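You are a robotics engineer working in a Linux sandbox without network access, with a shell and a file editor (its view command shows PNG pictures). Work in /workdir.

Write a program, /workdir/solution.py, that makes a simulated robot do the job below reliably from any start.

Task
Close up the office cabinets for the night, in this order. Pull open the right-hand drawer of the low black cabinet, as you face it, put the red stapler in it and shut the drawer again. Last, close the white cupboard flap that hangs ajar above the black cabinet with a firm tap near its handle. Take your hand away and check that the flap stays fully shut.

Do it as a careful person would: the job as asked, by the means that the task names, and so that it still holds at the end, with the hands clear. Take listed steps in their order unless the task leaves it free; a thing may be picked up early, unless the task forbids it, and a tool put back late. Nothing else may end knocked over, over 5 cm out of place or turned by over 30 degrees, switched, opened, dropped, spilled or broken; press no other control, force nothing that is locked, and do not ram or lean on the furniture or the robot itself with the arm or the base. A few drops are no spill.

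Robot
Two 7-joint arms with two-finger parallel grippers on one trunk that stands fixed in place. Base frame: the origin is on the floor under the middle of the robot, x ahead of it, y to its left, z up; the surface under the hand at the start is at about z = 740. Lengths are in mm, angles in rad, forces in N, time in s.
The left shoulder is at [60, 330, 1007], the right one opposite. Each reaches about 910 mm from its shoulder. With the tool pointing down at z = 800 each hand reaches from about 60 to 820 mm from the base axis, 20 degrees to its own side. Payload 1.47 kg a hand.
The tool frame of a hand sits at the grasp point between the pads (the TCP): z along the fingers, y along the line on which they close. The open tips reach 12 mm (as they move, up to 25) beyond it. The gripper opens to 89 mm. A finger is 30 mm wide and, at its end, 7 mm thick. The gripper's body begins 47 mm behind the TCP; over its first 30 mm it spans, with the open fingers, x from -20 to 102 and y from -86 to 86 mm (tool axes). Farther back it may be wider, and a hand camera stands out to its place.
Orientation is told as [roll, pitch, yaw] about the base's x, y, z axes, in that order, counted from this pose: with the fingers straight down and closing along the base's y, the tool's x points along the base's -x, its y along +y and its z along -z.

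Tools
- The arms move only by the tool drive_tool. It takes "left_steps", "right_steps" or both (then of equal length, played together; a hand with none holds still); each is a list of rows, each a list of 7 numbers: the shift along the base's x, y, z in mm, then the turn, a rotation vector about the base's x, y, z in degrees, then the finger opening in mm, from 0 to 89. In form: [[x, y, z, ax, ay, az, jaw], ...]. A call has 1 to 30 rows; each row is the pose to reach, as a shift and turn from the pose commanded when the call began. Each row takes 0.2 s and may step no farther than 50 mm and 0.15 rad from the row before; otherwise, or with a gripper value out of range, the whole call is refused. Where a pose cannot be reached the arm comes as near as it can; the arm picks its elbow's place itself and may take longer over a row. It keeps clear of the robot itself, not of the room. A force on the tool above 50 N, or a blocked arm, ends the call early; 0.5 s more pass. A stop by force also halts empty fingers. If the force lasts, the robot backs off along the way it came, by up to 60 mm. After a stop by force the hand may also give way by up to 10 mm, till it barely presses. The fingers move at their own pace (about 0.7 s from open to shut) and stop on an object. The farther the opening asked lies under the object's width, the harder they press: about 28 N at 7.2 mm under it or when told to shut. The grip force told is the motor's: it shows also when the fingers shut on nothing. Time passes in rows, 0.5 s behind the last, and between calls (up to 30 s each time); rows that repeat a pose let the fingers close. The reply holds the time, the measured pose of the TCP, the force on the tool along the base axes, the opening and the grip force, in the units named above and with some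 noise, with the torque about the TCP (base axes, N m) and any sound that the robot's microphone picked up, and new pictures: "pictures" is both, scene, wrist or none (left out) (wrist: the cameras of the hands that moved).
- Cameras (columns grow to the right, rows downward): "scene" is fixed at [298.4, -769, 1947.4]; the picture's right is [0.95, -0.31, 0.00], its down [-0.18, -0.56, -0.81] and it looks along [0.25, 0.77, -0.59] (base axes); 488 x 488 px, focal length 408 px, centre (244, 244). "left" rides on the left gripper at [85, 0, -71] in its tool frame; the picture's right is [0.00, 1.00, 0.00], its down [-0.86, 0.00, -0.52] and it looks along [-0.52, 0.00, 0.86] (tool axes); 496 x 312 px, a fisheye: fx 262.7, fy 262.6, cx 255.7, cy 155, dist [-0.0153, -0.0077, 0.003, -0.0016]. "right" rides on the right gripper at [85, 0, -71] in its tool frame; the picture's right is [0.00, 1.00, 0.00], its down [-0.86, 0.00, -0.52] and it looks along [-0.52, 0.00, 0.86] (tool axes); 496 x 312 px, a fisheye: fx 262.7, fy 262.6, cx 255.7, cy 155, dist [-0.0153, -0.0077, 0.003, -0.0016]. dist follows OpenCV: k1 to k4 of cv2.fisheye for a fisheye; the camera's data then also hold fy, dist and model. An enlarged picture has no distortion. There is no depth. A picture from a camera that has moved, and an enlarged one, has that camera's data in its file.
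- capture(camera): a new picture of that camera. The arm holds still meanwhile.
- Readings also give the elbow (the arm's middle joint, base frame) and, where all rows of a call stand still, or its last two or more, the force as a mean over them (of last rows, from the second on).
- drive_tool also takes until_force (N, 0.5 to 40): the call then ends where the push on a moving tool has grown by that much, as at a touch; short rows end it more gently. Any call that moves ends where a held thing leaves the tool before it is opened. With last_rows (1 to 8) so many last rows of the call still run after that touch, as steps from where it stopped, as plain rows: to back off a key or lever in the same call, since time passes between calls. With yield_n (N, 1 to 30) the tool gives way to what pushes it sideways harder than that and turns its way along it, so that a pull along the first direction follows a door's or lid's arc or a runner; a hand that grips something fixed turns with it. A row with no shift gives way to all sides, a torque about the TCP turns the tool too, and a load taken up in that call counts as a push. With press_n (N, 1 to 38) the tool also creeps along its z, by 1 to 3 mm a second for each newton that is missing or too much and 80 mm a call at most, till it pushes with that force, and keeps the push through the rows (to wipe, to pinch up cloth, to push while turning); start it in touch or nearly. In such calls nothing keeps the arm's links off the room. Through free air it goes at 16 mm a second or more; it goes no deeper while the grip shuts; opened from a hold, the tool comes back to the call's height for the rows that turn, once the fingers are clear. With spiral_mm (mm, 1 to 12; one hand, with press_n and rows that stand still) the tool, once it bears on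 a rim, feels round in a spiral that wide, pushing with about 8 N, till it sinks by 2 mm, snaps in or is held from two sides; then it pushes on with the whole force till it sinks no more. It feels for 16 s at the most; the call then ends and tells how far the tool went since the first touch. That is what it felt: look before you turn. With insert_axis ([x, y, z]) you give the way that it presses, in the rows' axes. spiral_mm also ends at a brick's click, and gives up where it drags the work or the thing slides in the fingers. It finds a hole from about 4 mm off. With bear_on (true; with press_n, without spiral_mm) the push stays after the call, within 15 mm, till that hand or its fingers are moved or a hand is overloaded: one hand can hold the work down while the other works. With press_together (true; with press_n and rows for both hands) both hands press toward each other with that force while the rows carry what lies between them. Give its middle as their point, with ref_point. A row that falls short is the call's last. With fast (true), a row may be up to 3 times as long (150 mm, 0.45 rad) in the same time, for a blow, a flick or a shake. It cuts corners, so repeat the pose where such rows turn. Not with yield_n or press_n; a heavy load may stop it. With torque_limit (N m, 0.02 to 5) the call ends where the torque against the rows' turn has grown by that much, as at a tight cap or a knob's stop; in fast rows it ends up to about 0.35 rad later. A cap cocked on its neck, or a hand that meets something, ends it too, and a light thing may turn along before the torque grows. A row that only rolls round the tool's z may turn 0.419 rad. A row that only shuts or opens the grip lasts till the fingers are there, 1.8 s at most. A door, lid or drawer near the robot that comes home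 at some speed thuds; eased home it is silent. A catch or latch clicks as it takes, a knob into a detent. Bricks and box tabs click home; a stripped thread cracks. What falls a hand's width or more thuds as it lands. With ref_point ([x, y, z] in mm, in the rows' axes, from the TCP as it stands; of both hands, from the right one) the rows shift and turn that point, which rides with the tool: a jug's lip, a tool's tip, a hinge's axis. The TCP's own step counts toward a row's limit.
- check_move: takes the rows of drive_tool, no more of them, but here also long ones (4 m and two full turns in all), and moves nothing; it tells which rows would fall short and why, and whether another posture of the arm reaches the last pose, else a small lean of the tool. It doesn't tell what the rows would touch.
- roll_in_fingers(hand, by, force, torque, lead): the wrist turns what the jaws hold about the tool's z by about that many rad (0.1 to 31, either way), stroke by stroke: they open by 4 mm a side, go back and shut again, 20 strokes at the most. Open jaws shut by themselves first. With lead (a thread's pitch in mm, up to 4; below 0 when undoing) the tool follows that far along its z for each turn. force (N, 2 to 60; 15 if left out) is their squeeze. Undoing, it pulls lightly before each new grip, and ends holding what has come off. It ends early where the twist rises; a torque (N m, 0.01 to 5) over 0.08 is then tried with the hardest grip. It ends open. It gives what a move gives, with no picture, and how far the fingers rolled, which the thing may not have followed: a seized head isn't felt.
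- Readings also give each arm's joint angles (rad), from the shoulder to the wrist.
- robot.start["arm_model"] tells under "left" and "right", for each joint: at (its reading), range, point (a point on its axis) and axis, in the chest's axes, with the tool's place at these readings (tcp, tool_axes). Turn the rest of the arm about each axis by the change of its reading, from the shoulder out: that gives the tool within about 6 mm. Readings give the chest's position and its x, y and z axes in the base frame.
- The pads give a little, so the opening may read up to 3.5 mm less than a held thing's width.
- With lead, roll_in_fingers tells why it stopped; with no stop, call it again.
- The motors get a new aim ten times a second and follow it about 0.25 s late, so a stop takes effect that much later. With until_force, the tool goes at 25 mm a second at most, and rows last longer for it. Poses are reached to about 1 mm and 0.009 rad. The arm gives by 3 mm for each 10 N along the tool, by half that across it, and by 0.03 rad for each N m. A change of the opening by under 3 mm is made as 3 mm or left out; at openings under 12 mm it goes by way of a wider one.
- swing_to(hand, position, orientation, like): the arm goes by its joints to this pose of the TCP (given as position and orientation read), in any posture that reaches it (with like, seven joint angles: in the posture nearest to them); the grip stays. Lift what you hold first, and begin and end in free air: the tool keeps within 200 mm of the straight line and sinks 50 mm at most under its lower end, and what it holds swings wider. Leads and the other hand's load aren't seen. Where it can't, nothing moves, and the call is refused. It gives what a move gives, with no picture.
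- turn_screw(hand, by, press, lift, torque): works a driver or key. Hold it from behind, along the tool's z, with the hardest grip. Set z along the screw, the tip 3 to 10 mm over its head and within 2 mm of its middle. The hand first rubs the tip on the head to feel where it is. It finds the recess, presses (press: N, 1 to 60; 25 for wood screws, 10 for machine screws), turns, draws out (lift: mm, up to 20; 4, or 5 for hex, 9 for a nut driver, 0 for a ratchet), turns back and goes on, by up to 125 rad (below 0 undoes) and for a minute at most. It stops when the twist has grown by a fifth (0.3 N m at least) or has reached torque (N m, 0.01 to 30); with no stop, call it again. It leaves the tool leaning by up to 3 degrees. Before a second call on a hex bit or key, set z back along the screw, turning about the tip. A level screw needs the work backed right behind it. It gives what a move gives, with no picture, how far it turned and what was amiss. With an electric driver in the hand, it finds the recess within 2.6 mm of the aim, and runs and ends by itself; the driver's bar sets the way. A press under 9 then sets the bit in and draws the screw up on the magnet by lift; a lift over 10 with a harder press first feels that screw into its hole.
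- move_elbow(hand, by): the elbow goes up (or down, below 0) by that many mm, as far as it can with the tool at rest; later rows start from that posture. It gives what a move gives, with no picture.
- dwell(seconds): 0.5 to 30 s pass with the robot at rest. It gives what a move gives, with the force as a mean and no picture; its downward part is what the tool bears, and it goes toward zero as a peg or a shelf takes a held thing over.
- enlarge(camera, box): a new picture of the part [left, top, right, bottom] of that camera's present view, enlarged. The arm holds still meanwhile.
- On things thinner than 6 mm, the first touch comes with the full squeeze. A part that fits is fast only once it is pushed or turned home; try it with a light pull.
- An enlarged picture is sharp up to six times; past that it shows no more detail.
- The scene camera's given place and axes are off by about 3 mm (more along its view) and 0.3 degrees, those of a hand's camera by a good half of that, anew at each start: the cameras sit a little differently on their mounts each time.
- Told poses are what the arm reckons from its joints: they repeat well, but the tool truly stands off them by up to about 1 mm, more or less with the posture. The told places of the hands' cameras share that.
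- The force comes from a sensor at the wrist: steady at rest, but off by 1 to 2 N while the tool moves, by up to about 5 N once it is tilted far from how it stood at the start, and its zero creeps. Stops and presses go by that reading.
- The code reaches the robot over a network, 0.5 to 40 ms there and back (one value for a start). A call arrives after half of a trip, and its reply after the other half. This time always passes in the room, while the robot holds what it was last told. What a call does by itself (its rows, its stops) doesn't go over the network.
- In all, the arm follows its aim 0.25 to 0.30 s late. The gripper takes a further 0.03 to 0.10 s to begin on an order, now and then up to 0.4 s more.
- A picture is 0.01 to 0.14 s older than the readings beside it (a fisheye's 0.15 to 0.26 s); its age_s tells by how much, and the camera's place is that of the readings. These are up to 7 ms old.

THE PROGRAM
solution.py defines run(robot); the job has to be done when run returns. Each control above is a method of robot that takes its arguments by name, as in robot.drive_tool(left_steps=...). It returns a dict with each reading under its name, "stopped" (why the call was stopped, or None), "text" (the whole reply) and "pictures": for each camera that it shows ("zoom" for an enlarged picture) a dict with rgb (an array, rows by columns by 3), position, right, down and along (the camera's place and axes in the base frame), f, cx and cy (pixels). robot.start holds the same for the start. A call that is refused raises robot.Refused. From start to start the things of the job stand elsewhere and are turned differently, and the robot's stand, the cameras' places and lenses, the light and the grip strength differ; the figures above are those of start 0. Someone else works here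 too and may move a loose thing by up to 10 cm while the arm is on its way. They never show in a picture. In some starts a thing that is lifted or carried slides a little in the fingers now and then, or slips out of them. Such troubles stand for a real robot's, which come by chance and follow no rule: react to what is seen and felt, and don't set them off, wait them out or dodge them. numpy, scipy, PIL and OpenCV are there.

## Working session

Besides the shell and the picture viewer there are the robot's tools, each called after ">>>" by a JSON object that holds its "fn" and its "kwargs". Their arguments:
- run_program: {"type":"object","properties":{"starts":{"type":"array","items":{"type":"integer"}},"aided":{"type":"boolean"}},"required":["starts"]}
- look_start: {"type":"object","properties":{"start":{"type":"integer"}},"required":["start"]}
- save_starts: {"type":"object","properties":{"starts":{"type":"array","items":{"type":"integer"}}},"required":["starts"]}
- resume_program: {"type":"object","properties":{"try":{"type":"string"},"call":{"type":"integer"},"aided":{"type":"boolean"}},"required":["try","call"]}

Start 0 reads:
t: 0.0
left_position: [327.2, 330.2, 1229.4]
left_orientation: [0.0, 0.0, 0.0]
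left_force: [0.0, 0.0, 0.0]
left_torque: [0.0, 0.0, 0.0]
left_grip_width: 88.8
left_gripper_force: 0.0
left_joint angles: [1.564, -0.915, -0.569, 1.688, -0.559, 2.203, -2.304]
left_elbow: [86.9, 535.1, 1220.8]
right_position: [327.2, -330.1, 1229.5]
right_orientation: [0.0, 0.0, 0.0]
right_force: [0.0, 0.0, 0.0]
right_torque: [0.0, 0.0, 0.0]
right_grip_width: 88.8
right_gripper_force: 0.1
right_joint angles: [1.136, -0.73, -0.52, 1.724, -0.382, 2.046, -2.59]
right_elbow: [16.0, -487.1, 1256.0]
chest position: [-0.0, 0.1, 1006.9]
chest axes: [[1.0, 0.0, 0.0], [0.0, 1.0, 0.0], [0.0, 0.0, 1.0]]
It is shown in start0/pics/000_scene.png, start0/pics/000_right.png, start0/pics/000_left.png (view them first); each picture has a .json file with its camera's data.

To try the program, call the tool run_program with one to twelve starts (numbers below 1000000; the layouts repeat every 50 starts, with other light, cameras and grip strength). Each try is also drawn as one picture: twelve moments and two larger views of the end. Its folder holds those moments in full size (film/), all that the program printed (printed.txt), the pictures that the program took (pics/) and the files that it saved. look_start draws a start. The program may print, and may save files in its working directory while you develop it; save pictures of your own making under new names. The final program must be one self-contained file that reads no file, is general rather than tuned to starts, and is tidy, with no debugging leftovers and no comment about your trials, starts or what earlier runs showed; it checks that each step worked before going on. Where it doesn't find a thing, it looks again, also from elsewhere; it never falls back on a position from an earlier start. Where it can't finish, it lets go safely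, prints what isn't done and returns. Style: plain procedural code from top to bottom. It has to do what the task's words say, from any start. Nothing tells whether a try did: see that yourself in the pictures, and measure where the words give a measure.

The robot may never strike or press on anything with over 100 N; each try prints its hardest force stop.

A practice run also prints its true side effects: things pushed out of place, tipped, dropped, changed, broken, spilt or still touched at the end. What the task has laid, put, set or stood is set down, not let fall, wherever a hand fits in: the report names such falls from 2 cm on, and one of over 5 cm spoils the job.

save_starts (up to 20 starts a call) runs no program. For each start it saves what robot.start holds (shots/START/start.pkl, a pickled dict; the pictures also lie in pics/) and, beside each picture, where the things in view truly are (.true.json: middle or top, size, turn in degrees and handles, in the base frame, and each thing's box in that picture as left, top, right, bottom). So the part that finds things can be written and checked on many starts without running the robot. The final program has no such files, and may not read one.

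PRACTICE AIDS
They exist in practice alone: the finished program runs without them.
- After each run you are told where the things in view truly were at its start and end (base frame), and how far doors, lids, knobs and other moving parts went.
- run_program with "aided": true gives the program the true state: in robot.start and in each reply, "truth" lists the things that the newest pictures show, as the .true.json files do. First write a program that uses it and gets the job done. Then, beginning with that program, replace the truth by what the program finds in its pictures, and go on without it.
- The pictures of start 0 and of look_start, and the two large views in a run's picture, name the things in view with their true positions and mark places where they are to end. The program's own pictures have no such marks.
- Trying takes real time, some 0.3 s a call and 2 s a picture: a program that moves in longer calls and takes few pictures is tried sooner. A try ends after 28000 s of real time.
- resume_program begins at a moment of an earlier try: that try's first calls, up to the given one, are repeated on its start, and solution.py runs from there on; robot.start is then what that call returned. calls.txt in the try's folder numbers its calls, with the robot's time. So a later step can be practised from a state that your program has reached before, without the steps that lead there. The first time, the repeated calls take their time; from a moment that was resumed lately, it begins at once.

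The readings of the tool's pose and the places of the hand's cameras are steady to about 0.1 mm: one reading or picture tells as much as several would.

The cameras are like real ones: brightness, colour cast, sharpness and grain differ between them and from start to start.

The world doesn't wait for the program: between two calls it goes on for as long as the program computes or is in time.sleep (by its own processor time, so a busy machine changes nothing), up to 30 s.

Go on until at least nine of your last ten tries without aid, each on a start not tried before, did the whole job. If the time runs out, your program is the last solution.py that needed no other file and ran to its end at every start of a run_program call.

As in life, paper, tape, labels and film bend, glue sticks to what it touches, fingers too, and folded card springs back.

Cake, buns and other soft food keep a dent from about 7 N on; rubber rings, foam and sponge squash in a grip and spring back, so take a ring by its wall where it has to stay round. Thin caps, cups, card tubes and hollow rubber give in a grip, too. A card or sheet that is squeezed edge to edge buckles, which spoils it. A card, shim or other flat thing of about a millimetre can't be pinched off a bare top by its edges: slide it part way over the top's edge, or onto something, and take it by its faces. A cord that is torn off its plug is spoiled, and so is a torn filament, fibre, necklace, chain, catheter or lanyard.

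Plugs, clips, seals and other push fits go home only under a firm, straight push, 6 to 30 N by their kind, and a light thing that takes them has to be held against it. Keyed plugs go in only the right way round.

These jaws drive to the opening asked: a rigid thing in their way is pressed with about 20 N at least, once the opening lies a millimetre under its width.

```bash
cd /workdir; ls -laR . | head -50; cat start0/pics/*.json; nproc; free -g; python3 -c "import cv2, scipy, numpy; print(cv2.__version__, scipy.__version__, numpy.__version__)"
```

```text
.:
total 16
drwxr-xr-x  4 agent agent 4096 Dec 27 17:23 .
drwxr-xr-x 22 root  root  4096 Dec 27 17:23 ..
drwxr-xr-x  2 agent agent 4096 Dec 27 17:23 pics
drwxr-xr-x  3 agent agent 4096 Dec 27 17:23 start0

./pics:
total 8
drwxr-xr-x 2 agent agent 4096 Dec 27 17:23 .
drwxr-xr-x 4 agent agent 4096 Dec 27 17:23 ..

./start0:
total 12
drwxr-xr-x 3 agent agent 4096 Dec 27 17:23 .
drwxr-xr-x 4 agent agent 4096 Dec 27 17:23 ..
drwxr-xr-x 2 agent agent 4096 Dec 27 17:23 pics

./start0/pics:
total 712
drwxr-xr-x 2 agent agent   4096 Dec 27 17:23 .
drwxr-xr-x 3 agent agent   4096 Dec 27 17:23 ..
-rw-r--r-- 1 agent agent    271 Jan  1  1970 000_left.json
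-rw-r--r-- 1 agent agent 214136 Jan  1  1970 000_left.png
-rw-r--r-- 1 agent agent    269 Jan  1  1970 000_right.json
-rw-r--r-- 1 agent agent 213776 Jan  1  1970 000_right.png
-rw-r--r-- 1 agent agent    195 Jan  1  1970 000_scene.json
-rw-r--r-- 1 agent agent 270585 Jan  1  1970 000_scene.png
{"position": [242.2, 329.5, 1299.4], "right": [-0.0001, 1.0, 0.0001], "down": [0.8563, -0.0001, 0.5164], "along": [0.5164, 0.0002, -0.8563], "f": 262.7, "cx": 255.7, "cy": 155.0, "fy": 262.6, "dist": [-0.0153, -0.0077, 0.003, -0.0016], "model": "fisheye", "age_s": 0.184}{"position": [241.6, -330.5, 1300.5], "right": [0.0007, 1.0, 0.0], "down": [0.8558, -0.0006, 0.5173], "along": [0.5173, -0.0003, -0.8558], "f": 262.7, "cx": 255.7, "cy": 155.0, "fy": 262.6, "dist": [-0.0153, -0.0077, 0.003, -0.0016], "model": "fisheye", "age_s": 0.228}{"position": [298.4, -769.0, 1947.4], "right": [0.9503, -0.3115, 0.0], "down": [-0.1825, -0.5569, -0.8103], "along": [0.2524, 0.77, -0.5861], "f": 408.4, "cx": 244.0, "cy": 244.0, "age_s": 0.104}2
               total        used        free      shared  buff/cache   available
Mem:               3           0           3           0           0           3
Swap:              0           0           0
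4.12.0 1.16.1 2.3.5
```

View /workdir/start0/pics/000_scene.png

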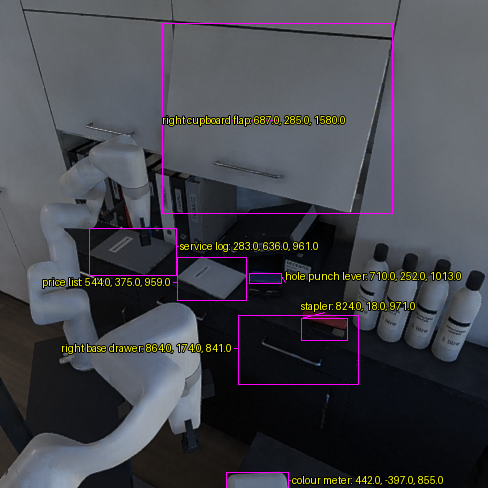

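View /workdir/start0/pics/000_right.png

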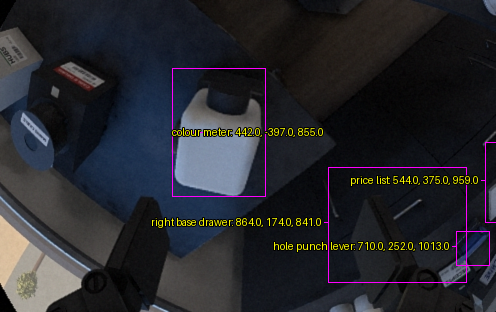

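View /workdir/start0/pics/000_left.png

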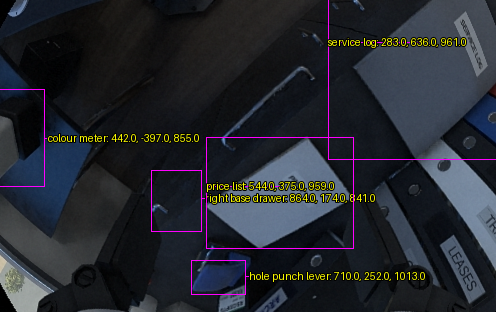

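>>> {"fn": "save_starts", "kwargs": {"starts": [0,1,2,3,4,5,6,7,8,9,10,11,12,13,14,15,16,17,18,19]}}

```text
shots/0: start.pkl, pics/000_scene.true.json, pics/000_right.true.json, pics/000_left.true.json
shots/1: start.pkl, pics/000_scene.true.json, pics/000_right.true.json, pics/000_left.true.json
shots/2: start.pkl, pics/000_scene.true.json, pics/000_right.true.json, pics/000_left.true.json
shots/3: start.pkl, pics/000_scene.true.json, pics/000_right.true.json, pics/000_left.true.json
shots/4: start.pkl, pics/000_scene.true.json, pics/000_right.true.json, pics/000_left.true.json
shots/5: start.pkl, pics/000_scene.true.json, pics/000_right.true.json, pics/000_left.true.json
shots/6: start.pkl, pics/000_scene.true.json, pics/000_right.true.json, pics/000_left.true.json
shots/7: start.pkl, pics/000_scene.true.json, pics/000_right.true.json, pics/000_left.true.json
shots/8: start.pkl, pics/000_scene.true.json, pics/000_right.true.json, pics/000_left.true.json
shots/9: start.pkl, pics/000_scene.true.json, pics/000_right.true.json, pics/000_left.true.json
shots/10: start.pkl, pics/000_scene.true.json, pics/000_right.true.json, pics/000_left.true.json
shots/11: start.pkl, pics/000_scene.true.json, pics/000_right.true.json, pics/000_left.true.json
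shots/12: start.pkl, pics/000_scene.true.json, pics/000_right.true.json, pics/000_left.true.json
shots/13: start.pkl, pics/000_scene.true.json, pics/000_right.true.json, pics/000_left.true.json
shots/14: start.pkl, pics/000_scene.true.json, pics/000_right.true.json, pics/000_left.true.json
shots/15: start.pkl, pics/000_scene.true.json, pics/000_right.true.json, pics/000_left.true.json
shots/16: start.pkl, pics/000_scene.true.json, pics/000_right.true.json, pics/000_left.true.json
shots/17: start.pkl, pics/000_scene.true.json, pics/000_right.true.json, pics/000_left.true.json
shots/18: start.pkl, pics/000_scene.true.json, pics/000_right.true.json, pics/000_left.true.json
shots/19: start.pkl, pics/000_scene.true.json, pics/000_right.true.json, pics/000_left.true.json
```

>>> {"fn": "look_start", "kwargs": {"start": 1}}

```text
t: 0.0
left_position: [327.1, 329.7, 1229.6]
left_orientation: [0.0, 0.0, 0.0]
left_force: [0.0, 0.0, 0.0]
left_torque: [0.0, 0.0, 0.0]
left_grip_width: 88.8
left_gripper_force: 0.0
left_joint angles: [1.564, -0.915, -0.569, 1.689, -0.559, 2.203, -2.304]
left_elbow: [87.2, 535.0, 1220.9]
right_position: [327.2, -329.9, 1229.6]
right_orientation: [0.0, 0.0, 0.002]
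right_force: [0.0, 0.0, 0.0]
right_torque: [0.0, 0.0, 0.0]
right_grip_width: 88.8
right_gripper_force: 0.1
right_joint angles: [1.138, -0.731, -0.52, 1.724, -0.382, 2.046, -2.59]
right_elbow: [15.9, -488.0, 1256.1]
chest position: [0.0, 0.0, 1007.1]
chest axes: [[1.0, 0.0, 0.0], [0.0, 1.0, 0.0], [0.0, 0.0, 1.0]]
pictures: runs/002_start1/pics/000_scene.png, runs/002_start1/pics/000_right.png, runs/002_start1/pics/000_left.png
```

>>> {"fn": "save_starts", "kwargs": {"starts": [20,21,22,23,24,25,26,27,28,29]}}

```text
shots/20: start.pkl, pics/000_scene.true.json, pics/000_right.true.json, pics/000_left.true.json
shots/21: start.pkl, pics/000_scene.true.json, pics/000_right.true.json, pics/000_left.true.json
shots/22: start.pkl, pics/000_scene.true.json, pics/000_right.true.json, pics/000_left.true.json
shots/23: start.pkl, pics/000_scene.true.json, pics/000_right.true.json, pics/000_left.true.json
shots/24: start.pkl, pics/000_scene.true.json, pics/000_right.true.json, pics/000_left.true.json
shots/25: start.pkl, pics/000_scene.true.json, pics/000_right.true.json, pics/000_left.true.json
shots/26: start.pkl, pics/000_scene.true.json, pics/000_right.true.json, pics/000_left.true.json
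shots/27: start.pkl, pics/000_scene.true.json, pics/000_right.true.json, pics/000_left.true.json
shots/28: start.pkl, pics/000_scene.true.json, pics/000_right.true.json, pics/000_left.true.json
shots/29: start.pkl, pics/000_scene.true.json, pics/000_right.true.json, pics/000_left.true.json
```

```bash
cd /workdir; ls shots/0/pics; cat shots/0/pics/*.true.json; python3 -c "
import pickle
s=pickle.load(open('shots/0/start.pkl','rb'))
for k,v in s.items():
    if k=='pictures':
        for c,p in v.items(): print(c,{a:(b if a!='rgb' else b.shape) for a,b in p.items()})
    else: print(k,v)
"
```

```text
000_left.json
000_left.png
000_left.true.json
000_right.json
000_right.png
000_right.true.json
000_scene.json
000_scene.png
000_scene.true.json
{"time_s": 0.0, "things": [{"name": "right base drawer", "centre": [864.0, 174.0, 841.0], "handles": [[718.0, 28.0, 858.0]], "moves": "slides", "axis": [-0.71, -0.71, 0.0], "now": 0.0, "shut_open": [0.0, 374.0], "box": [151, 170, 201, 231]}, {"name": "stapler", "centre": [824.0, 18.0, 971.0], "size": [150.0, 38.0, 32.0], "yaw": 133.0, "tilt": 0, "foot_top_z": [955.0, 987.0]}, {"name": "right cupboard flap", "centre": [687.0, 285.0, 1580.0], "handles": [[623.0, 222.0, 1452.0]], "moves": "turns", "axis": [-0.71, 0.71, 0.0], "pivot": [517.0, 542.0, 1778.0], "now": 20.0, "shut_open": [0.0, 85.0]}, {"name": "price list", "centre": [544.0, 375.0, 959.0], "size": [150.0, 210.0, 8.0], "yaw": 39.0, "tilt": 0, "foot_top_z": [955.0, 963.0], "box": [206, 137, 353, 248]}, {"name": "colour meter", "centre": [442.0, -397.0, 855.0], "size": [137.0, 180.0, 230.0], "yaw": -105.0, "tilt": 0, "foot_top_z": [740.0, 970.0], "box": [-32, 89, 44, 186]}, {"name": "service log", "centre": [283.0, 636.0, 961.0], "size": [200.0, 280.0, 12.0], "yaw": 45.0, "tilt":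 0, "foot_top_z": [955.0, 967.0], "box": [328, -76, 517, 159]}, {"name": "hole punch lever", "centre": [710.0, 252.0, 1013.0], "handles": [[699.0, 228.0, 1027.0]], "moves": "turns", "axis": [0.91, -0.42, 0.0], "pivot": [726.0, 288.0, 989.0], "now": -0.0, "shut_open": [0.0, 16.0], "box": [191, 260, 245, 294]}]}{"time_s": 0.0, "things": [{"name": "right base drawer", "centre": [864.0, 174.0, 841.0], "handles": [[718.0, 28.0, 858.0]], "moves": "slides", "axis": [-0.71, -0.71, 0.0], "now": 0.0, "shut_open": [0.0, 374.0], "box": [328, 167, 466, 282]}, {"name": "stapler", "centre": [824.0, 18.0, 971.0], "size": [150.0, 38.0, 32.0], "yaw": 133.0, "tilt": 0, "foot_top_z": [955.0, 987.0]}, {"name": "right cupboard flap", "centre": [687.0, 285.0, 1580.0], "handles": [[623.0, 222.0, 1452.0]], "moves": "turns", "axis": [-0.71, 0.71, 0.0], "pivot": [517.0, 542.0, 1778.0], "now": 20.0, "shut_open": [0.0, 85.0]}, {"name": "price list", "centre": [544.0, 375.0, 959.0], "size": [150.0, 210.0, 8.0], "yaw": 39.0, "tilt": 0, "foot_top_z": [955.0, 963.0], "box": [485, 142, 536, 222]}, {"name": "colour meter", "centre": [442.0, -397.0, 855.0], "size": [137.0, 180.0, 230.0], "yaw": -105.0, "tilt": 0, "foot_top_z": [740.0, 970.0], "box": [172, 68, 265, 196]}, {"name": "service log", "centre": [283.0, 636.0, 961.0], "size": [200.0, 280.0, 12.0], "yaw": 45.0, "tilt": 0, "foot_top_z": [955.0, 967.0]}, {"name": "hole punch lever", "centre": [710.0, 252.0, 1013.0], "handles": [[699.0, 228.0, 1027.0]], "moves": "turns", "axis": [0.91, -0.42, 0.0], "pivot": [726.0, 288.0, 989.0], "now": -0.0, "shut_open": [0.0, 16.0], "box": [456, 231, 489, 265]}]}{"time_s": 0.0, "things": [{"name": "right base drawer", "centre": [864.0, 174.0, 841.0], "handles": [[718.0, 28.0, 858.0]], "moves": "slides", "axis": [-0.71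, -0.71, 0.0], "now": 0.0, "shut_open": [0.0, 374.0], "box": [238, 315, 358, 384]}, {"name": "stapler", "centre": [824.0, 18.0, 971.0], "size": [150.0, 38.0, 32.0], "yaw": 133.0, "tilt": 0, "foot_top_z": [955.0, 987.0], "box": [301, 318, 347, 340]}, {"name": "right cupboard flap", "centre": [687.0, 285.0, 1580.0], "handles": [[623.0, 222.0, 1452.0]], "moves": "turns", "axis": [-0.71, 0.71, 0.0], "pivot": [517.0, 542.0, 1778.0], "now": 20.0, "shut_open": [0.0, 85.0], "box": [162, 23, 392, 213]}, {"name": "price list", "centre": [544.0, 375.0, 959.0], "size": [150.0, 210.0, 8.0], "yaw": 39.0, "tilt": 0, "foot_top_z": [955.0, 963.0], "box": [177, 257, 246, 300]}, {"name": "colour meter", "centre": [442.0, -397.0, 855.0], "size": [137.0, 180.0, 230.0], "yaw": -105.0, "tilt": 0, "foot_top_z": [740.0, 970.0], "box": [226, 472, 288, 488]}, {"name": "service log", "centre": [283.0, 636.0, 961.0], "size": [200.0, 280.0, 12.0], "yaw": 45.0, "tilt": 0, "foot_top_z": [955.0, 967.0], "box": [89, 228, 176, 275]}, {"name": "hole punch lever", "centre": [710.0, 252.0, 1013.0], "handles": [[699.0, 228.0, 1027.0]], "moves": "turns", "axis": [0.91, -0.42, 0.0], "pivot": [726.0, 288.0, 989.0], "now": -0.0, "shut_open": [0.0, 16.0], "box": [249, 273, 281, 283]}]}stopped None
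text t: 0.0
left_position: [327.2, 330.2, 1229.4]
left_orientation: [0.0, 0.0, 0.0]
left_force: [0.0, 0.0, 0.0]
left_torque: [0.0, 0.0, 0.0]
left_grip_width: 88.8
left_gripper_force: 0.0
left_joint angles: [1.564, -0.915, -0.569, 1.688, -0.559, 2.203, -2.304]
left_elbow: [86.9, 535.1, 1220.8]
right_position: [327.2, -330.1, 1229.5]
right_orientation: [0.0, 0.0, 0.0]
right_force: [0.0, 0.0, 0.0]
right_torque: [0.0, 0.0, 0.0]
right_grip_width: 88.8
right_gripper_force: 0.1
right_joint angles: [1.136, -0.73, -0.52, 1.724, -0.382, 2.046, -2.59]
right_elbow: [16.0, -487.1, 1256.0]
chest position: [-0.0, 0.1, 1006.9]
chest axes: [[1.0, 0.0, 0.0], [0.0, 1.0, 0.0], [0.0, 0.0, 1.0]]
t 0.0
left_position [327.2, 330.2, 1229.4]
left_orientation [0.0, 0.0, 0.0]
left_force [0.0, 0.0, 0.0]
left_torque [0.0, 0.0, 0.0]
left_grip_width 88.8
left_gripper_force 0.0
left_joint angles [1.564, -0.915, -0.569, 1.688, -0.559, 2.203, -2.304]
left_elbow [86.9, 535.1, 1220.8]
right_position [327.2, -330.1, 1229.5]
right_orientation [0.0, 0.0, 0.0]
right_force [0.0, 0.0, 0.0]
right_torque [0.0, 0.0, 0.0]
right_grip_width 88.8
right_gripper_force 0.1
right_joint angles [1.136, -0.73, -0.52, 1.724, -0.382, 2.046, -2.59]
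right_elbow [16.0, -487.1, 1256.0]
chest position [-0.0, 0.1, 1006.9]
chest axes [[1.0, 0.0, 0.0], [0.0, 1.0, 0.0], [0.0, 0.0, 1.0]]
scene {'position': array([ 298.4, -769. , 1947.4]), 'right': array([ 0.9503, -0.3115,  0.    ]), 'down': array([-0.1825, -0.5569, -0.8103]), 'along': array([ 0.2524,  0.77  , -0.5861]), 'f': 408.4, 'cx': 244.0, 'cy': 244.0, 'age_s': 0.104, 'rgb': (488, 488, 3)}
right {'position': array([ 241.6, -330.5, 1300.5]), 'right': array([7.e-04, 1.e+00, 0.e+00]), 'down': array([ 8.558e-01, -6.000e-04,  5.173e-01]), 'along': array([ 5.173e-01, -3.000e-04, -8.558e-01]), 'f': 262.7, 'cx': 255.7, 'cy': 155.0, 'fy': 262.6, 'dist': array([-0.0153, -0.0077,  0.003 , -0.0016]), 'model': 'fisheye', 'age_s': 0.228, 'rgb': (312, 496, 3)}
left {'position': array([ 242.2,  329.5, 1299.4]), 'right': array([-1.e-04,  1.e+00,  1.e-04]), 'down': array([ 8.563e-01, -1.000e-04,  5.164e-01]), 'along': array([ 5.164e-01,  2.000e-04, -8.563e-01]), 'f': 262.7, 'cx': 255.7, 'cy': 155.0, 'fy': 262.6, 'dist': array([-0.0153, -0.0077,  0.003 , -0.0016]), 'model': 'fisheye', 'age_s': 0.184, 'rgb': (312, 496, 3)}
arm_model {'left': {'at': [1.56364, -0.91455, -0.56985, 1.68843, -0.55816, 2.2033, -2.30383], 'range': [[-3.05433, 3.05433], [-2.02458, 2.05949], [-3.05433, 3.05433], [-0.05236, 3.15905], [-3.05433, 3.05433], [-1.65806, 3.10669], [-3.05433, 3.05433]], 'point': [[60.0, 330.0, 0.0], [60.0, 330.0, 0.0], [58.4, 562.1, 178.8], [86.9, 535.4, 213.8], [276.3, 386.4, 469.2], [276.3, 386.4, 469.2], [327.2, 330.0, 372.2]], 'axis': [[0.0, 0.0, -1.0], [1.0, 0.0071, 0.0], [0.0056, -0.7923, -0.6101], [0.8396, 0.3351, -0.4274], [-0.54, 0.5993, -0.5909], [0.743, 0.6693, -0.0002], [0.0003, 0.0, 1.0]], 'slides': [False, False, False, False, False, False, False], 'tcp': [327.1, 330.0, 222.4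], 'tool_axes': [[-1.0, -0.0002, 0.0003], [-0.0002, 1.0, 0.0], [-0.0003, 0.0, -1.0]]}, 'right': {'at': [1.13638, -0.73025, -0.52028, 1.72526, -0.3824, 2.04553, -2.58972], 'range': [[-3.05433, 3.05433], [-2.02458, 2.05949], [-3.05433, 3.05433], [-0.05236, 3.15905], [-3.05433, 3.05433], [-1.65806, 3.10669], [-3.05433, 3.05433]], 'point': [[60.0, -330.0, 0.0], [60.0, -330.0, 0.0], [-22.3, -507.3, 218.3], [15.7, -487.5, 248.7], [262.3, -369.8, 469.3], [262.3, -369.8, 469.3], [327.1, -330.0, 372.3]], 'axis': [[0.0, 0.0, 1.0], [-0.9071, 0.421, 0.0], [-0.2808, -0.6051, 0.745], [-0.6312, 0.7012, 0.3316], [0.7576, 0.4657, 0.4573], [-0.5236, 0.852, -0.0003], [0.0004, -0.0001, -1.0]], 'slides': [False, False, False, False, False, False, False], 'tcp': [327.1, -330.0, 222.5], 'tool_axes': [[-1.0, 0.0008, -0.0004], [0.0008, 1.0, -0.0001], [0.0004, -0.0001, -1.0]]}}
```

```bash
cd /workdir; mkdir -p tools tmp; cat > tools/summ.py <<'E'
import json,glob,pickle,numpy as np
for s in range(50):
    try: T=json.load(open(f'shots/{s}/pics/000_scene.true.json'))['things']
    except: continue
    st=pickle.load(open(f'shots/{s}/start.pkl','rb'))
    d={t['name']:t for t in T}
    print(s,'cam',st['pictures']['scene']['position'],st['pictures']['scene']['along'].round(2),st['pictures']['scene']['f'],'L',st['left_position'])
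    for n,t in d.items():
        print('    ',n,{k:v for k,v in t.items() if k not in('name','box','moves','tilt')}) if (s<6 or n in('stapler','right base drawer','right cupboard flap')) else None
E
python3 tools/summ.py
cat > tools/mont.py <<'E'
import sys,cv2,numpy as np
def mont(files,out,cols=3,gamma=0.55,scale=1):
    ims=[]
    for f in files:
        im=cv2.imread(f); im=(255*(im/255.)**gamma).astype(np.uint8)
        if scale!=1: im=cv2.resize(im,None,fx=scale,fy=scale,interpolation=cv2.INTER_CUBIC)
        cv2.putText(im,f[-32:],(4,14),0,0.45,(0,255,255),1); ims.append(im)
    h=max(i.shape[0] for i in ims); w=max(i.shape[1] for i in ims)
    rows=(len(ims)+cols-1)//cols
    M=np.zeros((rows*h,cols*w,3),np.uint8)
    for k,i in enumerate(ims): M[k//cols*h:k//cols*h+i.shape[0],k%cols*w:k%cols*w+i.shape[1]]=i
    cv2.imwrite(out,M)
if __name__=='__main__':
    mont(sys.argv[5:],sys.argv[1],int(sys.argv[2]),float(sys.argv[3]),float(sys.argv[4]))
E
python3 tools/mont.py tmp/m.png 3 0.6 1 shots/{0,1,2,3,4,5,6,7,8}/pics/000_scene.png
```

```text
0 cam [ 298.4 -769.  1947.4] [ 0.25  0.77 -0.59] 408.4 L [327.2, 330.2, 1229.4]
     right base drawer {'centre': [864.0, 174.0, 841.0], 'handles': [[718.0, 28.0, 858.0]], 'axis': [-0.71, -0.71, 0.0], 'now': 0.0, 'shut_open': [0.0, 374.0]}
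     stapler {'centre': [824.0, 18.0, 971.0], 'size': [150.0, 38.0, 32.0], 'yaw': 133.0, 'foot_top_z': [955.0, 987.0]}
     right cupboard flap {'centre': [687.0, 285.0, 1580.0], 'handles': [[623.0, 222.0, 1452.0]], 'axis': [-0.71, 0.71, 0.0], 'pivot': [517.0, 542.0, 1778.0], 'now': 20.0, 'shut_open': [0.0, 85.0]}
     price list {'centre': [544.0, 375.0, 959.0], 'size': [150.0, 210.0, 8.0], 'yaw': 39.0, 'foot_top_z': [955.0, 963.0]}
     colour meter {'centre': [442.0, -397.0, 855.0], 'size': [137.0, 180.0, 230.0], 'yaw': -105.0, 'foot_top_z': [740.0, 970.0]}
     service log {'centre': [283.0, 636.0, 961.0], 'size': [200.0, 280.0, 12.0], 'yaw': 45.0, 'foot_top_z': [955.0, 967.0]}
     hole punch lever {'centre': [710.0, 252.0, 1013.0], 'handles': [[699.0, 228.0, 1027.0]], 'axis': [0.91, -0.42, 0.0], 'pivot': [726.0, 288.0, 989.0], 'now': -0.0, 'shut_open': [0.0, 16.0]}
1 cam [ 234.5 -764.8 1929.3] [ 0.31  0.75 -0.58] 394.4 L [327.1, 329.7, 1229.6]
     right base drawer {'centre': [899.0, 138.0, 841.0], 'handles': [[754.0, -7.0, 858.0]], 'axis': [-0.71, -0.71, 0.0], 'now': 0.0, 'shut_open': [0.0, 374.0]}
     stapler {'centre': [831.0, 66.0, 971.0], 'size': [150.0, 38.0, 32.0], 'yaw': -25.0, 'foot_top_z': [955.0, 987.0]}
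     right cupboard flap {'centre': [722.0, 250.0, 1580.0], 'handles': [[659.0, 186.0, 1452.0]], 'axis': [-0.71, 0.71, 0.0], 'pivot': [552.0, 507.0, 1778.0], 'now': 20.0, 'shut_open': [0.0, 85.0]}
     price list {'centre': [580.0, 339.0, 959.0], 'size': [150.0, 210.0, 8.0], 'yaw': 39.0, 'foot_top_z': [955.0, 963.0]}
     service log {'centre': [318.0, 601.0, 961.0], 'size': [200.0, 280.0, 12.0], 'yaw': 45.0, 'foot_top_z': [955.0, 967.0]}
     colour meter {'centre': [477.0, -432.0, 855.0], 'size': [137.0, 180.0, 230.0], 'yaw': -105.0, 'foot_top_z': [740.0, 970.0]}
2 cam [ 224.1 -436.5 2221.3] [ 0.27  0.48 -0.84] 408.5 L [327.7, 330.2, 1230.1]
     right base drawer {'centre': [864.0, 174.0, 841.0], 'handles': [[718.0, 28.0, 858.0]], 'axis': [-0.71, -0.71, 0.0], 'now': 0.0, 'shut_open': [0.0, 374.0]}
     stapler {'centre': [850.0, 146.0, 971.0], 'size': [150.0, 38.0, 32.0], 'yaw': -47.0, 'foot_top_z': [955.0, 987.0]}
     right cupboard flap {'centre': [687.0, 285.0, 1580.0], 'handles': [[623.0, 222.0, 1452.0]], 'axis': [-0.71, 0.71, 0.0], 'pivot': [517.0, 542.0, 1778.0], 'now': 20.0, 'shut_open': [0.0, 85.0]}
     price list {'centre': [544.0, 375.0, 959.0], 'size': [150.0, 210.0, 8.0], 'yaw': 39.0, 'foot_top_z': [955.0, 963.0]}
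     colour meter {'centre': [442.0, -397.0, 855.0], 'size': [137.0, 180.0, 230.0], 'yaw': -105.0, 'foot_top_z': [740.0, 970.0]}
     service log {'centre': [283.0, 636.0, 961.0], 'size': [200.0, 280.0, 12.0], 'yaw': 45.0, 'foot_top_z': [955.0, 967.0]}
     hole punch lever {'centre': [710.0, 252.0, 1013.0], 'handles': [[699.0, 228.0, 1027.0]], 'axis': [0.91, -0.42, 0.0], 'pivot': [726.0, 288.0, 989.0], 'now': -0.0, 'shut_open': [0.0, 16.0]}
3 cam [ 317.2 -632.4 2109.9] [ 0.25  0.64 -0.72] 427.5 L [327.5, 330.3, 1229.8]
     right base drawer {'centre': [899.0, 138.0, 841.0], 'handles': [[754.0, -7.0, 858.0]], 'axis': [-0.71, -0.71, 0.0], 'now': 0.0, 'shut_open': [0.0, 374.0]}
     stapler {'centre': [882.0, 43.0, 971.0], 'size': [150.0, 38.0, 32.0], 'yaw': 168.0, 'foot_top_z': [955.0, 987.0]}
     right cupboard flap {'centre': [722.0, 250.0, 1580.0], 'handles': [[659.0, 186.0, 1452.0]], 'axis': [-0.71, 0.71, 0.0], 'pivot': [552.0, 507.0, 1778.0], 'now': 20.0, 'shut_open': [0.0, 85.0]}
     price list {'centre': [580.0, 339.0, 959.0], 'size': [150.0, 210.0, 8.0], 'yaw': 39.0, 'foot_top_z': [955.0, 963.0]}
     service log {'centre': [318.0, 601.0, 961.0], 'size': [200.0, 280.0, 12.0], 'yaw': 45.0, 'foot_top_z': [955.0, 967.0]}
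     colour meter {'centre': [477.0, -432.0, 855.0], 'size': [137.0, 180.0, 230.0], 'yaw': -105.0, 'foot_top_z': [740.0, 970.0]}
4 cam [ 1.4000e+00 -8.2370e+02  2.3342e+03] [ 0.35  0.61 -0.71] 575.3 L [326.2, 329.9, 1229.4]
     right base drawer {'centre': [828.0, 138.0, 841.0], 'handles': [[683.0, -7.0, 858.0]], 'axis': [-0.71, -0.71, 0.0], 'now': 0.0, 'shut_open': [0.0, 374.0]}
     stapler {'centre': [730.0, 37.0, 971.0], 'size': [150.0, 38.0, 32.0], 'yaw': -41.0, 'foot_top_z': [955.0, 987.0]}
     right cupboard flap {'centre': [652.0, 250.0, 1580.0], 'handles': [[588.0, 186.0, 1452.0]], 'axis': [-0.71, 0.71, 0.0], 'pivot': [482.0, 507.0, 1778.0], 'now': 20.0, 'shut_open': [0.0, 85.0]}
     price list {'centre': [509.0, 339.0, 959.0], 'size': [150.0, 210.0, 8.0], 'yaw': 39.0, 'foot_top_z': [955.0, 963.0]}
     service log {'centre': [247.0, 601.0, 961.0], 'size': [200.0, 280.0, 12.0], 'yaw': 45.0, 'foot_top_z': [955.0, 967.0]}
     colour meter {'centre': [407.0, -432.0, 855.0], 'size': [137.0, 180.0, 230.0], 'yaw': -105.0, 'foot_top_z': [740.0, 970.0]}
     grants binder {'centre': [594.0, 608.0, 1112.0], 'size': [60.0, 285.0, 315.0], 'yaw': -45.0, 'foot_top_z': [955.0, 1270.0]}
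     leases binder {'centre': [547.0, 655.0, 1112.0], 'size': [60.0, 285.0, 315.0], 'yaw': -45.0, 'foot_top_z': [955.0, 1270.0]}
     hole punch lever {'centre': [674.0, 217.0, 1013.0], 'handles': [[663.0, 193.0, 1027.0]], 'axis': [0.91, -0.42, 0.0], 'pivot': [691.0, 252.0, 989.0], 'now': -0.0, 'shut_open': [0.0, 16.0]}
     travel binder {'centre': [501.0, 701.0, 1112.0], 'size': [60.0, 285.0, 315.0], 'yaw': -45.0, 'foot_top_z': [955.0, 1270.0]}
     middle base drawer {'centre': [516.0, 451.0, 841.0], 'handles': [[371.0, 305.0, 858.0]], 'axis': [-0.71, -0.71, 0.0], 'now': 0.0, 'shut_open': [0.0, 374.0]}
5 cam [ 973.1 -226.9 2244.5] [-0.54  0.48 -0.69] 537.9 L [327.1, 330.6, 1229.2]
     right base drawer {'centre': [438.0, 734.0, 841.0], 'handles': [[438.0, 528.0, 858.0]], 'axis': [0.0, -1.0, 0.0], 'now': 0.0, 'shut_open': [0.0, 374.0]}
     stapler {'centre': [439.0, 661.0, 971.0], 'size': [150.0, 38.0, 32.0], 'yaw': -11.0, 'foot_top_z': [955.0, 987.0]}
     right cupboard flap {'centre': [234.0, 688.0, 1580.0], 'handles': [[234.0, 597.0, 1452.0]], 'axis': [-1.0, 0.0, 0.0], 'pivot': [-68.0, 749.0, 1778.0], 'now': 20.0, 'shut_open': [0.0, 85.0]}
     hole punch lever {'centre': [274.0, 680.0, 1013.0], 'handles': [[283.0, 655.0, 1027.0]], 'axis': [0.94, 0.34, 0.0], 'pivot': [260.0, 717.0, 989.0], 'now': -0.0, 'shut_open': [0.0, 16.0]}
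     stapler arm {'centre': [440.0, 661.0, 996.0], 'handles': [[400.0, 669.0, 1011.0]], 'axis': [-0.19, -0.98, 0.0], 'pivot': [497.0, 650.0, 979.0], 'now': -0.0, 'shut_open': [0.0, 9.0]}
6 cam [  78.6 -941.  2213.6] [ 0.32  0.71 -0.63] 555.8 L [327.3, 330.4, 1229.5]
     right base drawer {'centre': [864.0, 174.0, 841.0], 'handles': [[718.0, 28.0, 858.0]], 'axis': [-0.71, -0.71, 0.0], 'now': 0.0, 'shut_open': [0.0, 374.0]}
     stapler {'centre': [843.0, 143.0, 971.0], 'size': [150.0, 38.0, 32.0], 'yaw': 14.0, 'foot_top_z': [955.0, 987.0]}
     right cupboard flap {'centre': [687.0, 285.0, 1580.0], 'handles': [[623.0, 222.0, 1452.0]], 'axis': [-0.71, 0.71, 0.0], 'pivot': [517.0, 542.0, 1778.0], 'now': 20.0, 'shut_open': [0.0, 85.0]}
7 cam [ 110.7 -692.3 1938.6] [ 0.43  0.69 -0.58] 408.4 L [326.9, 329.7, 1229.6]
     right base drawer {'centre': [899.0, 138.0, 841.0], 'handles': [[754.0, -7.0, 858.0]], 'axis': [-0.71, -0.71, 0.0], 'now': 0.0, 'shut_open': [0.0, 374.0]}
     stapler {'centre': [851.0, 21.0, 971.0], 'size': [150.0, 38.0, 32.0], 'yaw': 68.0, 'foot_top_z': [955.0, 987.0]}
     right cupboard flap {'centre': [722.0, 250.0, 1580.0], 'handles': [[659.0, 186.0, 1452.0]], 'axis': [-0.71, 0.71, 0.0], 'pivot': [552.0, 507.0, 1778.0], 'now': 20.0, 'shut_open': [0.0, 85.0]}
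8 cam [ 124.6 -505.9 2126.9] [ 0.37  0.54 -0.76] 390.9 L [327.4, 329.7, 1229.6]
     right base drawer {'centre': [864.0, 174.0, 841.0], 'handles': [[718.0, 28.0, 858.0]], 'axis': [-0.71, -0.71, 0.0], 'now': 0.0, 'shut_open': [0.0, 374.0]}
     stapler {'centre': [822.0, 45.0, 971.0], 'size': [150.0, 38.0, 32.0], 'yaw': -176.0, 'foot_top_z': [955.0, 987.0]}
     right cupboard flap {'centre': [687.0, 285.0, 1580.0], 'handles': [[623.0, 222.0, 1452.0]], 'axis': [-0.71, 0.71, 0.0], 'pivot': [517.0, 542.0, 1778.0], 'now': 20.0, 'shut_open': [0.0, 85.0]}
9 cam [ 207.6 -745.  1938.6] [ 0.32  0.75 -0.58] 409.4 L [327.1, 329.9, 1230.1]
     right base drawer {'centre': [864.0, 174.0, 841.0], 'handles': [[718.0, 28.0, 858.0]], 'axis': [-0.71, -0.71, 0.0], 'now': 0.0, 'shut_open': [0.0, 374.0]}
     stapler {'centre': [870.0, 132.0, 971.0], 'size': [150.0, 38.0, 32.0], 'yaw': 133.0, 'foot_top_z': [955.0, 987.0]}
     right cupboard flap {'centre': [687.0, 285.0, 1580.0], 'handles': [[623.0, 222.0, 1452.0]], 'axis': [-0.71, 0.71, 0.0], 'pivot': [517.0, 542.0, 1778.0], 'now': 20.0, 'shut_open': [0.0, 85.0]}
10 cam [ 342.  -853.4 1840.3] [ 0.18  0.85 -0.5 ] 403.4 L [327.8, 330.1, 1229.3]
     right base drawer {'centre': [864.0, 174.0, 841.0], 'handles': [[718.0, 28.0, 858.0]], 'axis': [-0.71, -0.71, 0.0], 'now': 0.0, 'shut_open': [0.0, 374.0]}
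     stapler {'centre': [841.0, 83.0, 971.0], 'size': [150.0, 38.0, 32.0], 'yaw': 91.0, 'foot_top_z': [955.0, 987.0]}
     right cupboard flap {'centre': [687.0, 285.0, 1580.0], 'handles': [[623.0, 222.0, 1452.0]], 'axis': [-0.71, 0.71, 0.0], 'pivot': [517.0, 542.0, 1778.0], 'now': 20.0, 'shut_open': [0.0, 85.0]}
11 cam [-130.1 -994.9 2058.8] [ 0.44  0.73 -0.53] 544.7 L [326.7, 329.9, 1229.5]
     right base drawer {'centre': [828.0, 138.0, 841.0], 'handles': [[683.0, -7.0, 858.0]], 'axis': [-0.71, -0.71, 0.0], 'now': 0.0, 'shut_open': [0.0, 374.0]}
     stapler {'centre': [804.0, 42.0, 971.0], 'size': [150.0, 38.0, 32.0], 'yaw': 7.0, 'foot_top_z': [955.0, 987.0]}
     right cupboard flap {'centre': [652.0, 250.0, 1580.0], 'handles': [[588.0, 186.0, 1452.0]], 'axis': [-0.71, 0.71, 0.0], 'pivot': [482.0, 507.0, 1778.0], 'now': 20.0, 'shut_open': [0.0, 85.0]}
12 cam [ 240.  -896.9 1686.9] [ 0.27  0.88 -0.38] 401.7 L [326.6, 330.2, 1229.8]
     right base drawer {'centre': [864.0, 174.0, 841.0], 'handles': [[718.0, 28.0, 858.0]], 'axis': [-0.71, -0.71, 0.0], 'now': 0.0, 'shut_open': [0.0, 374.0]}
     stapler {'centre': [841.0, 66.0, 971.0], 'size': [150.0, 38.0, 32.0], 'yaw': 66.0, 'foot_top_z': [955.0, 987.0]}
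     right cupboard flap {'centre': [687.0, 285.0, 1580.0], 'handles': [[623.0, 222.0, 1452.0]], 'axis': [-0.71, 0.71, 0.0], 'pivot': [517.0, 542.0, 1778.0], 'now': 20.0, 'shut_open': [0.0, 85.0]}
13 cam [ 902.4 -463.1 2110.7] [-0.45  0.67 -0.59] 516.3 L [327.3, 330.4, 1229.8]
     right base drawer {'centre': [438.0, 734.0, 841.0], 'handles': [[438.0, 528.0, 858.0]], 'axis': [0.0, -1.0, 0.0], 'now': 0.0, 'shut_open': [0.0, 374.0]}
     stapler {'centre': [438.0, 740.0, 971.0], 'size': [150.0, 38.0, 32.0], 'yaw': -2.0, 'foot_top_z': [955.0, 987.0]}
     right cupboard flap {'centre': [234.0, 688.0, 1580.0], 'handles': [[234.0, 597.0, 1452.0]], 'axis': [-1.0, 0.0, 0.0], 'pivot': [-68.0, 749.0, 1778.0], 'now': 20.0, 'shut_open': [0.0, 85.0]}
14 cam [1146.8 -310.1 2184.2] [-0.56  0.33 -0.76] 492.7 L [326.4, 329.6, 1229.8]
     right base drawer {'centre': [864.0, 174.0, 841.0], 'handles': [[718.0, 28.0, 858.0]], 'axis': [-0.71, -0.71, 0.0], 'now': 0.0, 'shut_open': [0.0, 374.0]}
     stapler {'centre': [822.0, 82.0, 971.0], 'size': [150.0, 38.0, 32.0], 'yaw': -69.0, 'foot_top_z': [955.0, 987.0]}
     right cupboard flap {'centre': [687.0, 285.0, 1580.0], 'handles': [[623.0, 222.0, 1452.0]], 'axis': [-0.71, 0.71, 0.0], 'pivot': [517.0, 542.0, 1778.0], 'now': 20.0, 'shut_open': [0.0, 85.0]}
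15 cam [ 338.8 -747.2 1994. ] [ 0.22  0.75 -0.62] 413.5 L [326.9, 330.2, 1229.6]
     right base drawer {'centre': [864.0, 174.0, 841.0], 'handles': [[718.0, 28.0, 858.0]], 'axis': [-0.71, -0.71, 0.0], 'now': 0.0, 'shut_open': [0.0, 374.0]}
     stapler {'centre': [868.0, 101.0, 971.0], 'size': [150.0, 38.0, 32.0], 'yaw': 145.0, 'foot_top_z': [955.0, 987.0]}
     right cupboard flap {'centre': [687.0, 285.0, 1580.0], 'handles': [[623.0, 222.0, 1452.0]], 'axis': [-0.71, 0.71, 0.0], 'pivot': [517.0, 542.0, 1778.0], 'now': 20.0, 'shut_open': [0.0, 85.0]}
16 cam [ 222.2 -736.8 1953.9] [ 0.31  0.75 -0.59] 409.7 L [326.7, 330.3, 1229.4]
     right base drawer {'centre': [864.0, 174.0, 841.0], 'handles': [[718.0, 28.0, 858.0]], 'axis': [-0.71, -0.71, 0.0], 'now': 0.0, 'shut_open': [0.0, 374.0]}
     stapler {'centre': [800.0, 43.0, 971.0], 'size': [150.0, 38.0, 32.0], 'yaw': 142.0, 'foot_top_z': [955.0, 987.0]}
     right cupboard flap {'centre': [687.0, 285.0, 1580.0], 'handles': [[623.0, 222.0, 1452.0]], 'axis': [-0.71, 0.71, 0.0], 'pivot': [517.0, 542.0, 1778.0], 'now': 20.0, 'shut_open': [0.0, 85.0]}
17 cam [ 775.6 -384.2 2245. ] [-0.37  0.61 -0.7 ] 514.2 L [327.1, 330.8, 1229.6]
     right base drawer {'centre': [438.0, 734.0, 841.0], 'handles': [[438.0, 528.0, 858.0]], 'axis': [0.0, -1.0, 0.0], 'now': 0.0, 'shut_open': [0.0, 374.0]}
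     stapler {'centre': [451.0, 603.0, 971.0], 'size': [150.0, 38.0, 32.0], 'yaw': -15.0, 'foot_top_z': [955.0, 987.0]}
     right cupboard flap {'centre': [234.0, 688.0, 1580.0], 'handles': [[234.0, 597.0, 1452.0]], 'axis': [-1.0, 0.0, 0.0], 'pivot': [-68.0, 749.0, 1778.0], 'now': 20.0, 'shut_open': [0.0, 85.0]}
18 cam [  348.  -1112.7  2102.5] [ 0.13  0.82 -0.56] 546.7 L [327.0, 330.4, 1229.7]
     right base drawer {'centre': [864.0, 174.0, 841.0], 'handles': [[718.0, 28.0, 858.0]], 'axis': [-0.71, -0.71, 0.0], 'now': 0.0, 'shut_open': [0.0, 374.0]}
     stapler {'centre': [849.0, 156.0, 971.0], 'size': [150.0, 38.0, 32.0], 'yaw': -20.0, 'foot_top_z': [955.0, 987.0]}
     right cupboard flap {'centre': [687.0, 285.0, 1580.0], 'handles': [[623.0, 222.0, 1452.0]], 'axis': [-0.71, 0.71, 0.0], 'pivot': [517.0, 542.0, 1778.0], 'now': 20.0, 'shut_open': [0.0, 85.0]}
19 cam [ 451.2 -682.  2092.5] [ 0.1   0.71 -0.7 ] 429.6 L [327.2, 330.1, 1229.4]
     right base drawer {'centre': [864.0, 174.0, 841.0], 'handles': [[718.0, 28.0, 858.0]], 'axis': [-0.71, -0.71, 0.0], 'now': 0.0, 'shut_open': [0.0, 374.0]}
     stapler {'centre': [844.0, 88.0, 971.0], 'size': [150.0, 38.0, 32.0], 'yaw': -108.0, 'foot_top_z': [955.0, 987.0]}
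     right cupboard flap {'centre': [687.0, 285.0, 1580.0], 'handles': [[623.0, 222.0, 1452.0]], 'axis': [-0.71, 0.71, 0.0], 'pivot': [517.0, 542.0, 1778.0], 'now': 20.0, 'shut_open': [0.0, 85.0]}
20 cam [ 123.5 -756.5 1929.3] [ 0.35  0.74 -0.57] 407.2 L [327.2, 330.5, 1229.7]
     right base drawer {'centre': [828.0, 138.0, 841.0], 'handles': [[683.0, -7.0, 858.0]], 'axis': [-0.71, -0.71, 0.0], 'now': 0.0, 'shut_open': [0.0, 374.0]}
     stapler {'centre': [783.0, 39.0, 971.0], 'size': [150.0, 38.0, 32.0], 'yaw': -173.0, 'foot_top_z': [955.0, 987.0]}
     right cupboard flap {'centre': [652.0, 250.0, 1580.0], 'handles': [[588.0, 186.0, 1452.0]], 'axis': [-0.71, 0.71, 0.0], 'pivot': [482.0, 507.0, 1778.0], 'now': 20.0, 'shut_open': [0.0, 85.0]}
21 cam [ 251.  -742.1 1967.7] [ 0.3   0.74 -0.61] 406.6 L [326.8, 330.0, 1229.7]
     right base drawer {'centre': [899.0, 138.0, 841.0], 'handles': [[754.0, -7.0, 858.0]], 'axis': [-0.71, -0.71, 0.0], 'now': 0.0, 'shut_open': [0.0, 374.0]}
     stapler {'centre': [835.0, 76.0, 971.0], 'size': [150.0, 38.0, 32.0], 'yaw': -71.0, 'foot_top_z': [955.0, 987.0]}
     right cupboard flap {'centre': [722.0, 250.0, 1580.0], 'handles': [[659.0, 186.0, 1452.0]], 'axis': [-0.71, 0.71, 0.0], 'pivot': [552.0, 507.0, 1778.0], 'now': 20.0, 'shut_open': [0.0, 85.0]}
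22 cam [  20.3 -878.2 2246.2] [ 0.39  0.65 -0.65] 560.1 L [327.2, 330.1, 1229.4]
     right base drawer {'centre': [899.0, 138.0, 841.0], 'handles': [[754.0, -7.0, 858.0]], 'axis': [-0.71, -0.71, 0.0], 'now': 0.0, 'shut_open': [0.0, 374.0]}
     stapler {'centre': [875.0, 69.0, 971.0], 'size': [150.0, 38.0, 32.0], 'yaw': -1.0, 'foot_top_z': [955.0, 987.0]}
     right cupboard flap {'centre': [722.0, 250.0, 1580.0], 'handles': [[659.0, 186.0, 1452.0]], 'axis': [-0.71, 0.71, 0.0], 'pivot': [552.0, 507.0, 1778.0], 'now': 20.0, 'shut_open': [0.0, 85.0]}
23 cam [ 171.  -667.9 2008.2] [ 0.34  0.68 -0.65] 390.0 L [326.8, 330.2, 1229.5]
     right base drawer {'centre': [864.0, 174.0, 841.0], 'handles': [[718.0, 28.0, 858.0]], 'axis': [-0.71, -0.71, 0.0], 'now': 0.0, 'shut_open': [0.0, 374.0]}
     stapler {'centre': [841.0, 93.0, 971.0], 'size': [150.0, 38.0, 32.0], 'yaw': -4.0, 'foot_top_z': [955.0, 987.0]}
     right cupboard flap {'centre': [687.0, 285.0, 1580.0], 'handles': [[623.0, 222.0, 1452.0]], 'axis': [-0.71, 0.71, 0.0], 'pivot': [517.0, 542.0, 1778.0], 'now': 20.0, 'shut_open': [0.0, 85.0]}
24 cam [ 630.3 -749.8 1885.6] [-0.27  0.83 -0.49] 439.4 L [326.9, 330.7, 1229.1]
     right base drawer {'centre': [438.0, 734.0, 841.0], 'handles': [[438.0, 528.0, 858.0]], 'axis': [0.0, -1.0, 0.0], 'now': 0.0, 'shut_open': [0.0, 374.0]}
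     stapler {'centre': [479.0, 595.0, 971.0], 'size': [150.0, 38.0, 32.0], 'yaw': -150.0, 'foot_top_z': [955.0, 987.0]}
     right cupboard flap {'centre': [234.0, 688.0, 1580.0], 'handles': [[234.0, 597.0, 1452.0]], 'axis': [-1.0, 0.0, 0.0], 'pivot': [-68.0, 749.0, 1778.0], 'now': 20.0, 'shut_open': [0.0, 85.0]}
25 cam [ 264.5 -588.7 2127.5] [ 0.3   0.61 -0.74] 433.0 L [326.8, 330.1, 1230.1]
     right base drawer {'centre': [899.0, 138.0, 841.0], 'handles': [[754.0, -7.0, 858.0]], 'axis': [-0.71, -0.71, 0.0], 'now': 0.0, 'shut_open': [0.0, 374.0]}
     stapler {'centre': [902.0, 48.0, 971.0], 'size': [150.0, 38.0, 32.0], 'yaw': -171.0, 'foot_top_z': [955.0, 987.0]}
     right cupboard flap {'centre': [722.0, 250.0, 1580.0], 'handles': [[659.0, 186.0, 1452.0]], 'axis': [-0.71, 0.71, 0.0], 'pivot': [552.0, 507.0, 1778.0], 'now': 20.0, 'shut_open': [0.0, 85.0]}
26 cam [ 760.5 -275.3 2323.7] [-0.36  0.54 -0.76] 525.4 L [327.3, 330.9, 1229.1]
     right base drawer {'centre': [438.0, 734.0, 841.0], 'handles': [[438.0, 528.0, 858.0]], 'axis': [0.0, -1.0, 0.0], 'now': 0.0, 'shut_open': [0.0, 374.0]}
     stapler {'centre': [488.0, 634.0, 971.0], 'size': [150.0, 38.0, 32.0], 'yaw': -86.0, 'foot_top_z': [955.0, 987.0]}
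     right cupboard flap {'centre': [234.0, 688.0, 1580.0], 'handles': [[234.0, 597.0, 1452.0]], 'axis': [-1.0, 0.0, 0.0], 'pivot': [-68.0, 749.0, 1778.0], 'now': 20.0, 'shut_open': [0.0, 85.0]}
27 cam [ 145.1 -932.5 2252.7] [ 0.29  0.7  -0.65] 559.5 L [327.2, 329.9, 1229.7]
     right base drawer {'centre': [864.0, 174.0, 841.0], 'handles': [[718.0, 28.0, 858.0]], 'axis': [-0.71, -0.71, 0.0], 'now': 0.0, 'shut_open': [0.0, 374.0]}
     stapler {'centre': [835.0, 69.0, 971.0], 'size': [150.0, 38.0, 32.0], 'yaw': -56.0, 'foot_top_z': [955.0, 987.0]}
     right cupboard flap {'centre': [687.0, 285.0, 1580.0], 'handles': [[623.0, 222.0, 1452.0]], 'axis': [-0.71, 0.71, 0.0], 'pivot': [517.0, 542.0, 1778.0], 'now': 20.0, 'shut_open': [0.0, 85.0]}
28 cam [ 210.9 -699.2 2044.7] [ 0.27  0.68 -0.68] 399.0 L [326.2, 330.4, 1229.6]
     right base drawer {'centre': [828.0, 138.0, 841.0], 'handles': [[683.0, -7.0, 858.0]], 'axis': [-0.71, -0.71, 0.0], 'now': 0.0, 'shut_open': [0.0, 374.0]}
     stapler {'centre': [844.0, 77.0, 971.0], 'size': [150.0, 38.0, 32.0], 'yaw': 45.0, 'foot_top_z': [955.0, 987.0]}
     right cupboard flap {'centre': [652.0, 250.0, 1580.0], 'handles': [[588.0, 186.0, 1452.0]], 'axis': [-0.71, 0.71, 0.0], 'pivot': [482.0, 507.0, 1778.0], 'now': 20.0, 'shut_open': [0.0, 85.0]}
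29 cam [ 767.2 -639.  1984.2] [-0.41  0.72 -0.55] 445.6 L [327.2, 330.1, 1229.5]
     right base drawer {'centre': [438.0, 684.0, 841.0], 'handles': [[438.0, 478.0, 858.0]], 'axis': [0.0, -1.0, 0.0], 'now': 0.0, 'shut_open': [0.0, 374.0]}
     stapler {'centre': [482.0, 625.0, 971.0], 'size': [150.0, 38.0, 32.0], 'yaw': 12.0, 'foot_top_z': [955.0, 987.0]}
     right cupboard flap {'centre': [234.0, 638.0, 1580.0], 'handles': [[234.0, 547.0, 1452.0]], 'axis': [-1.0, 0.0, 0.0], 'pivot': [-68.0, 699.0, 1778.0], 'now': 20.0, 'shut_open': [0.0, 85.0]}
```

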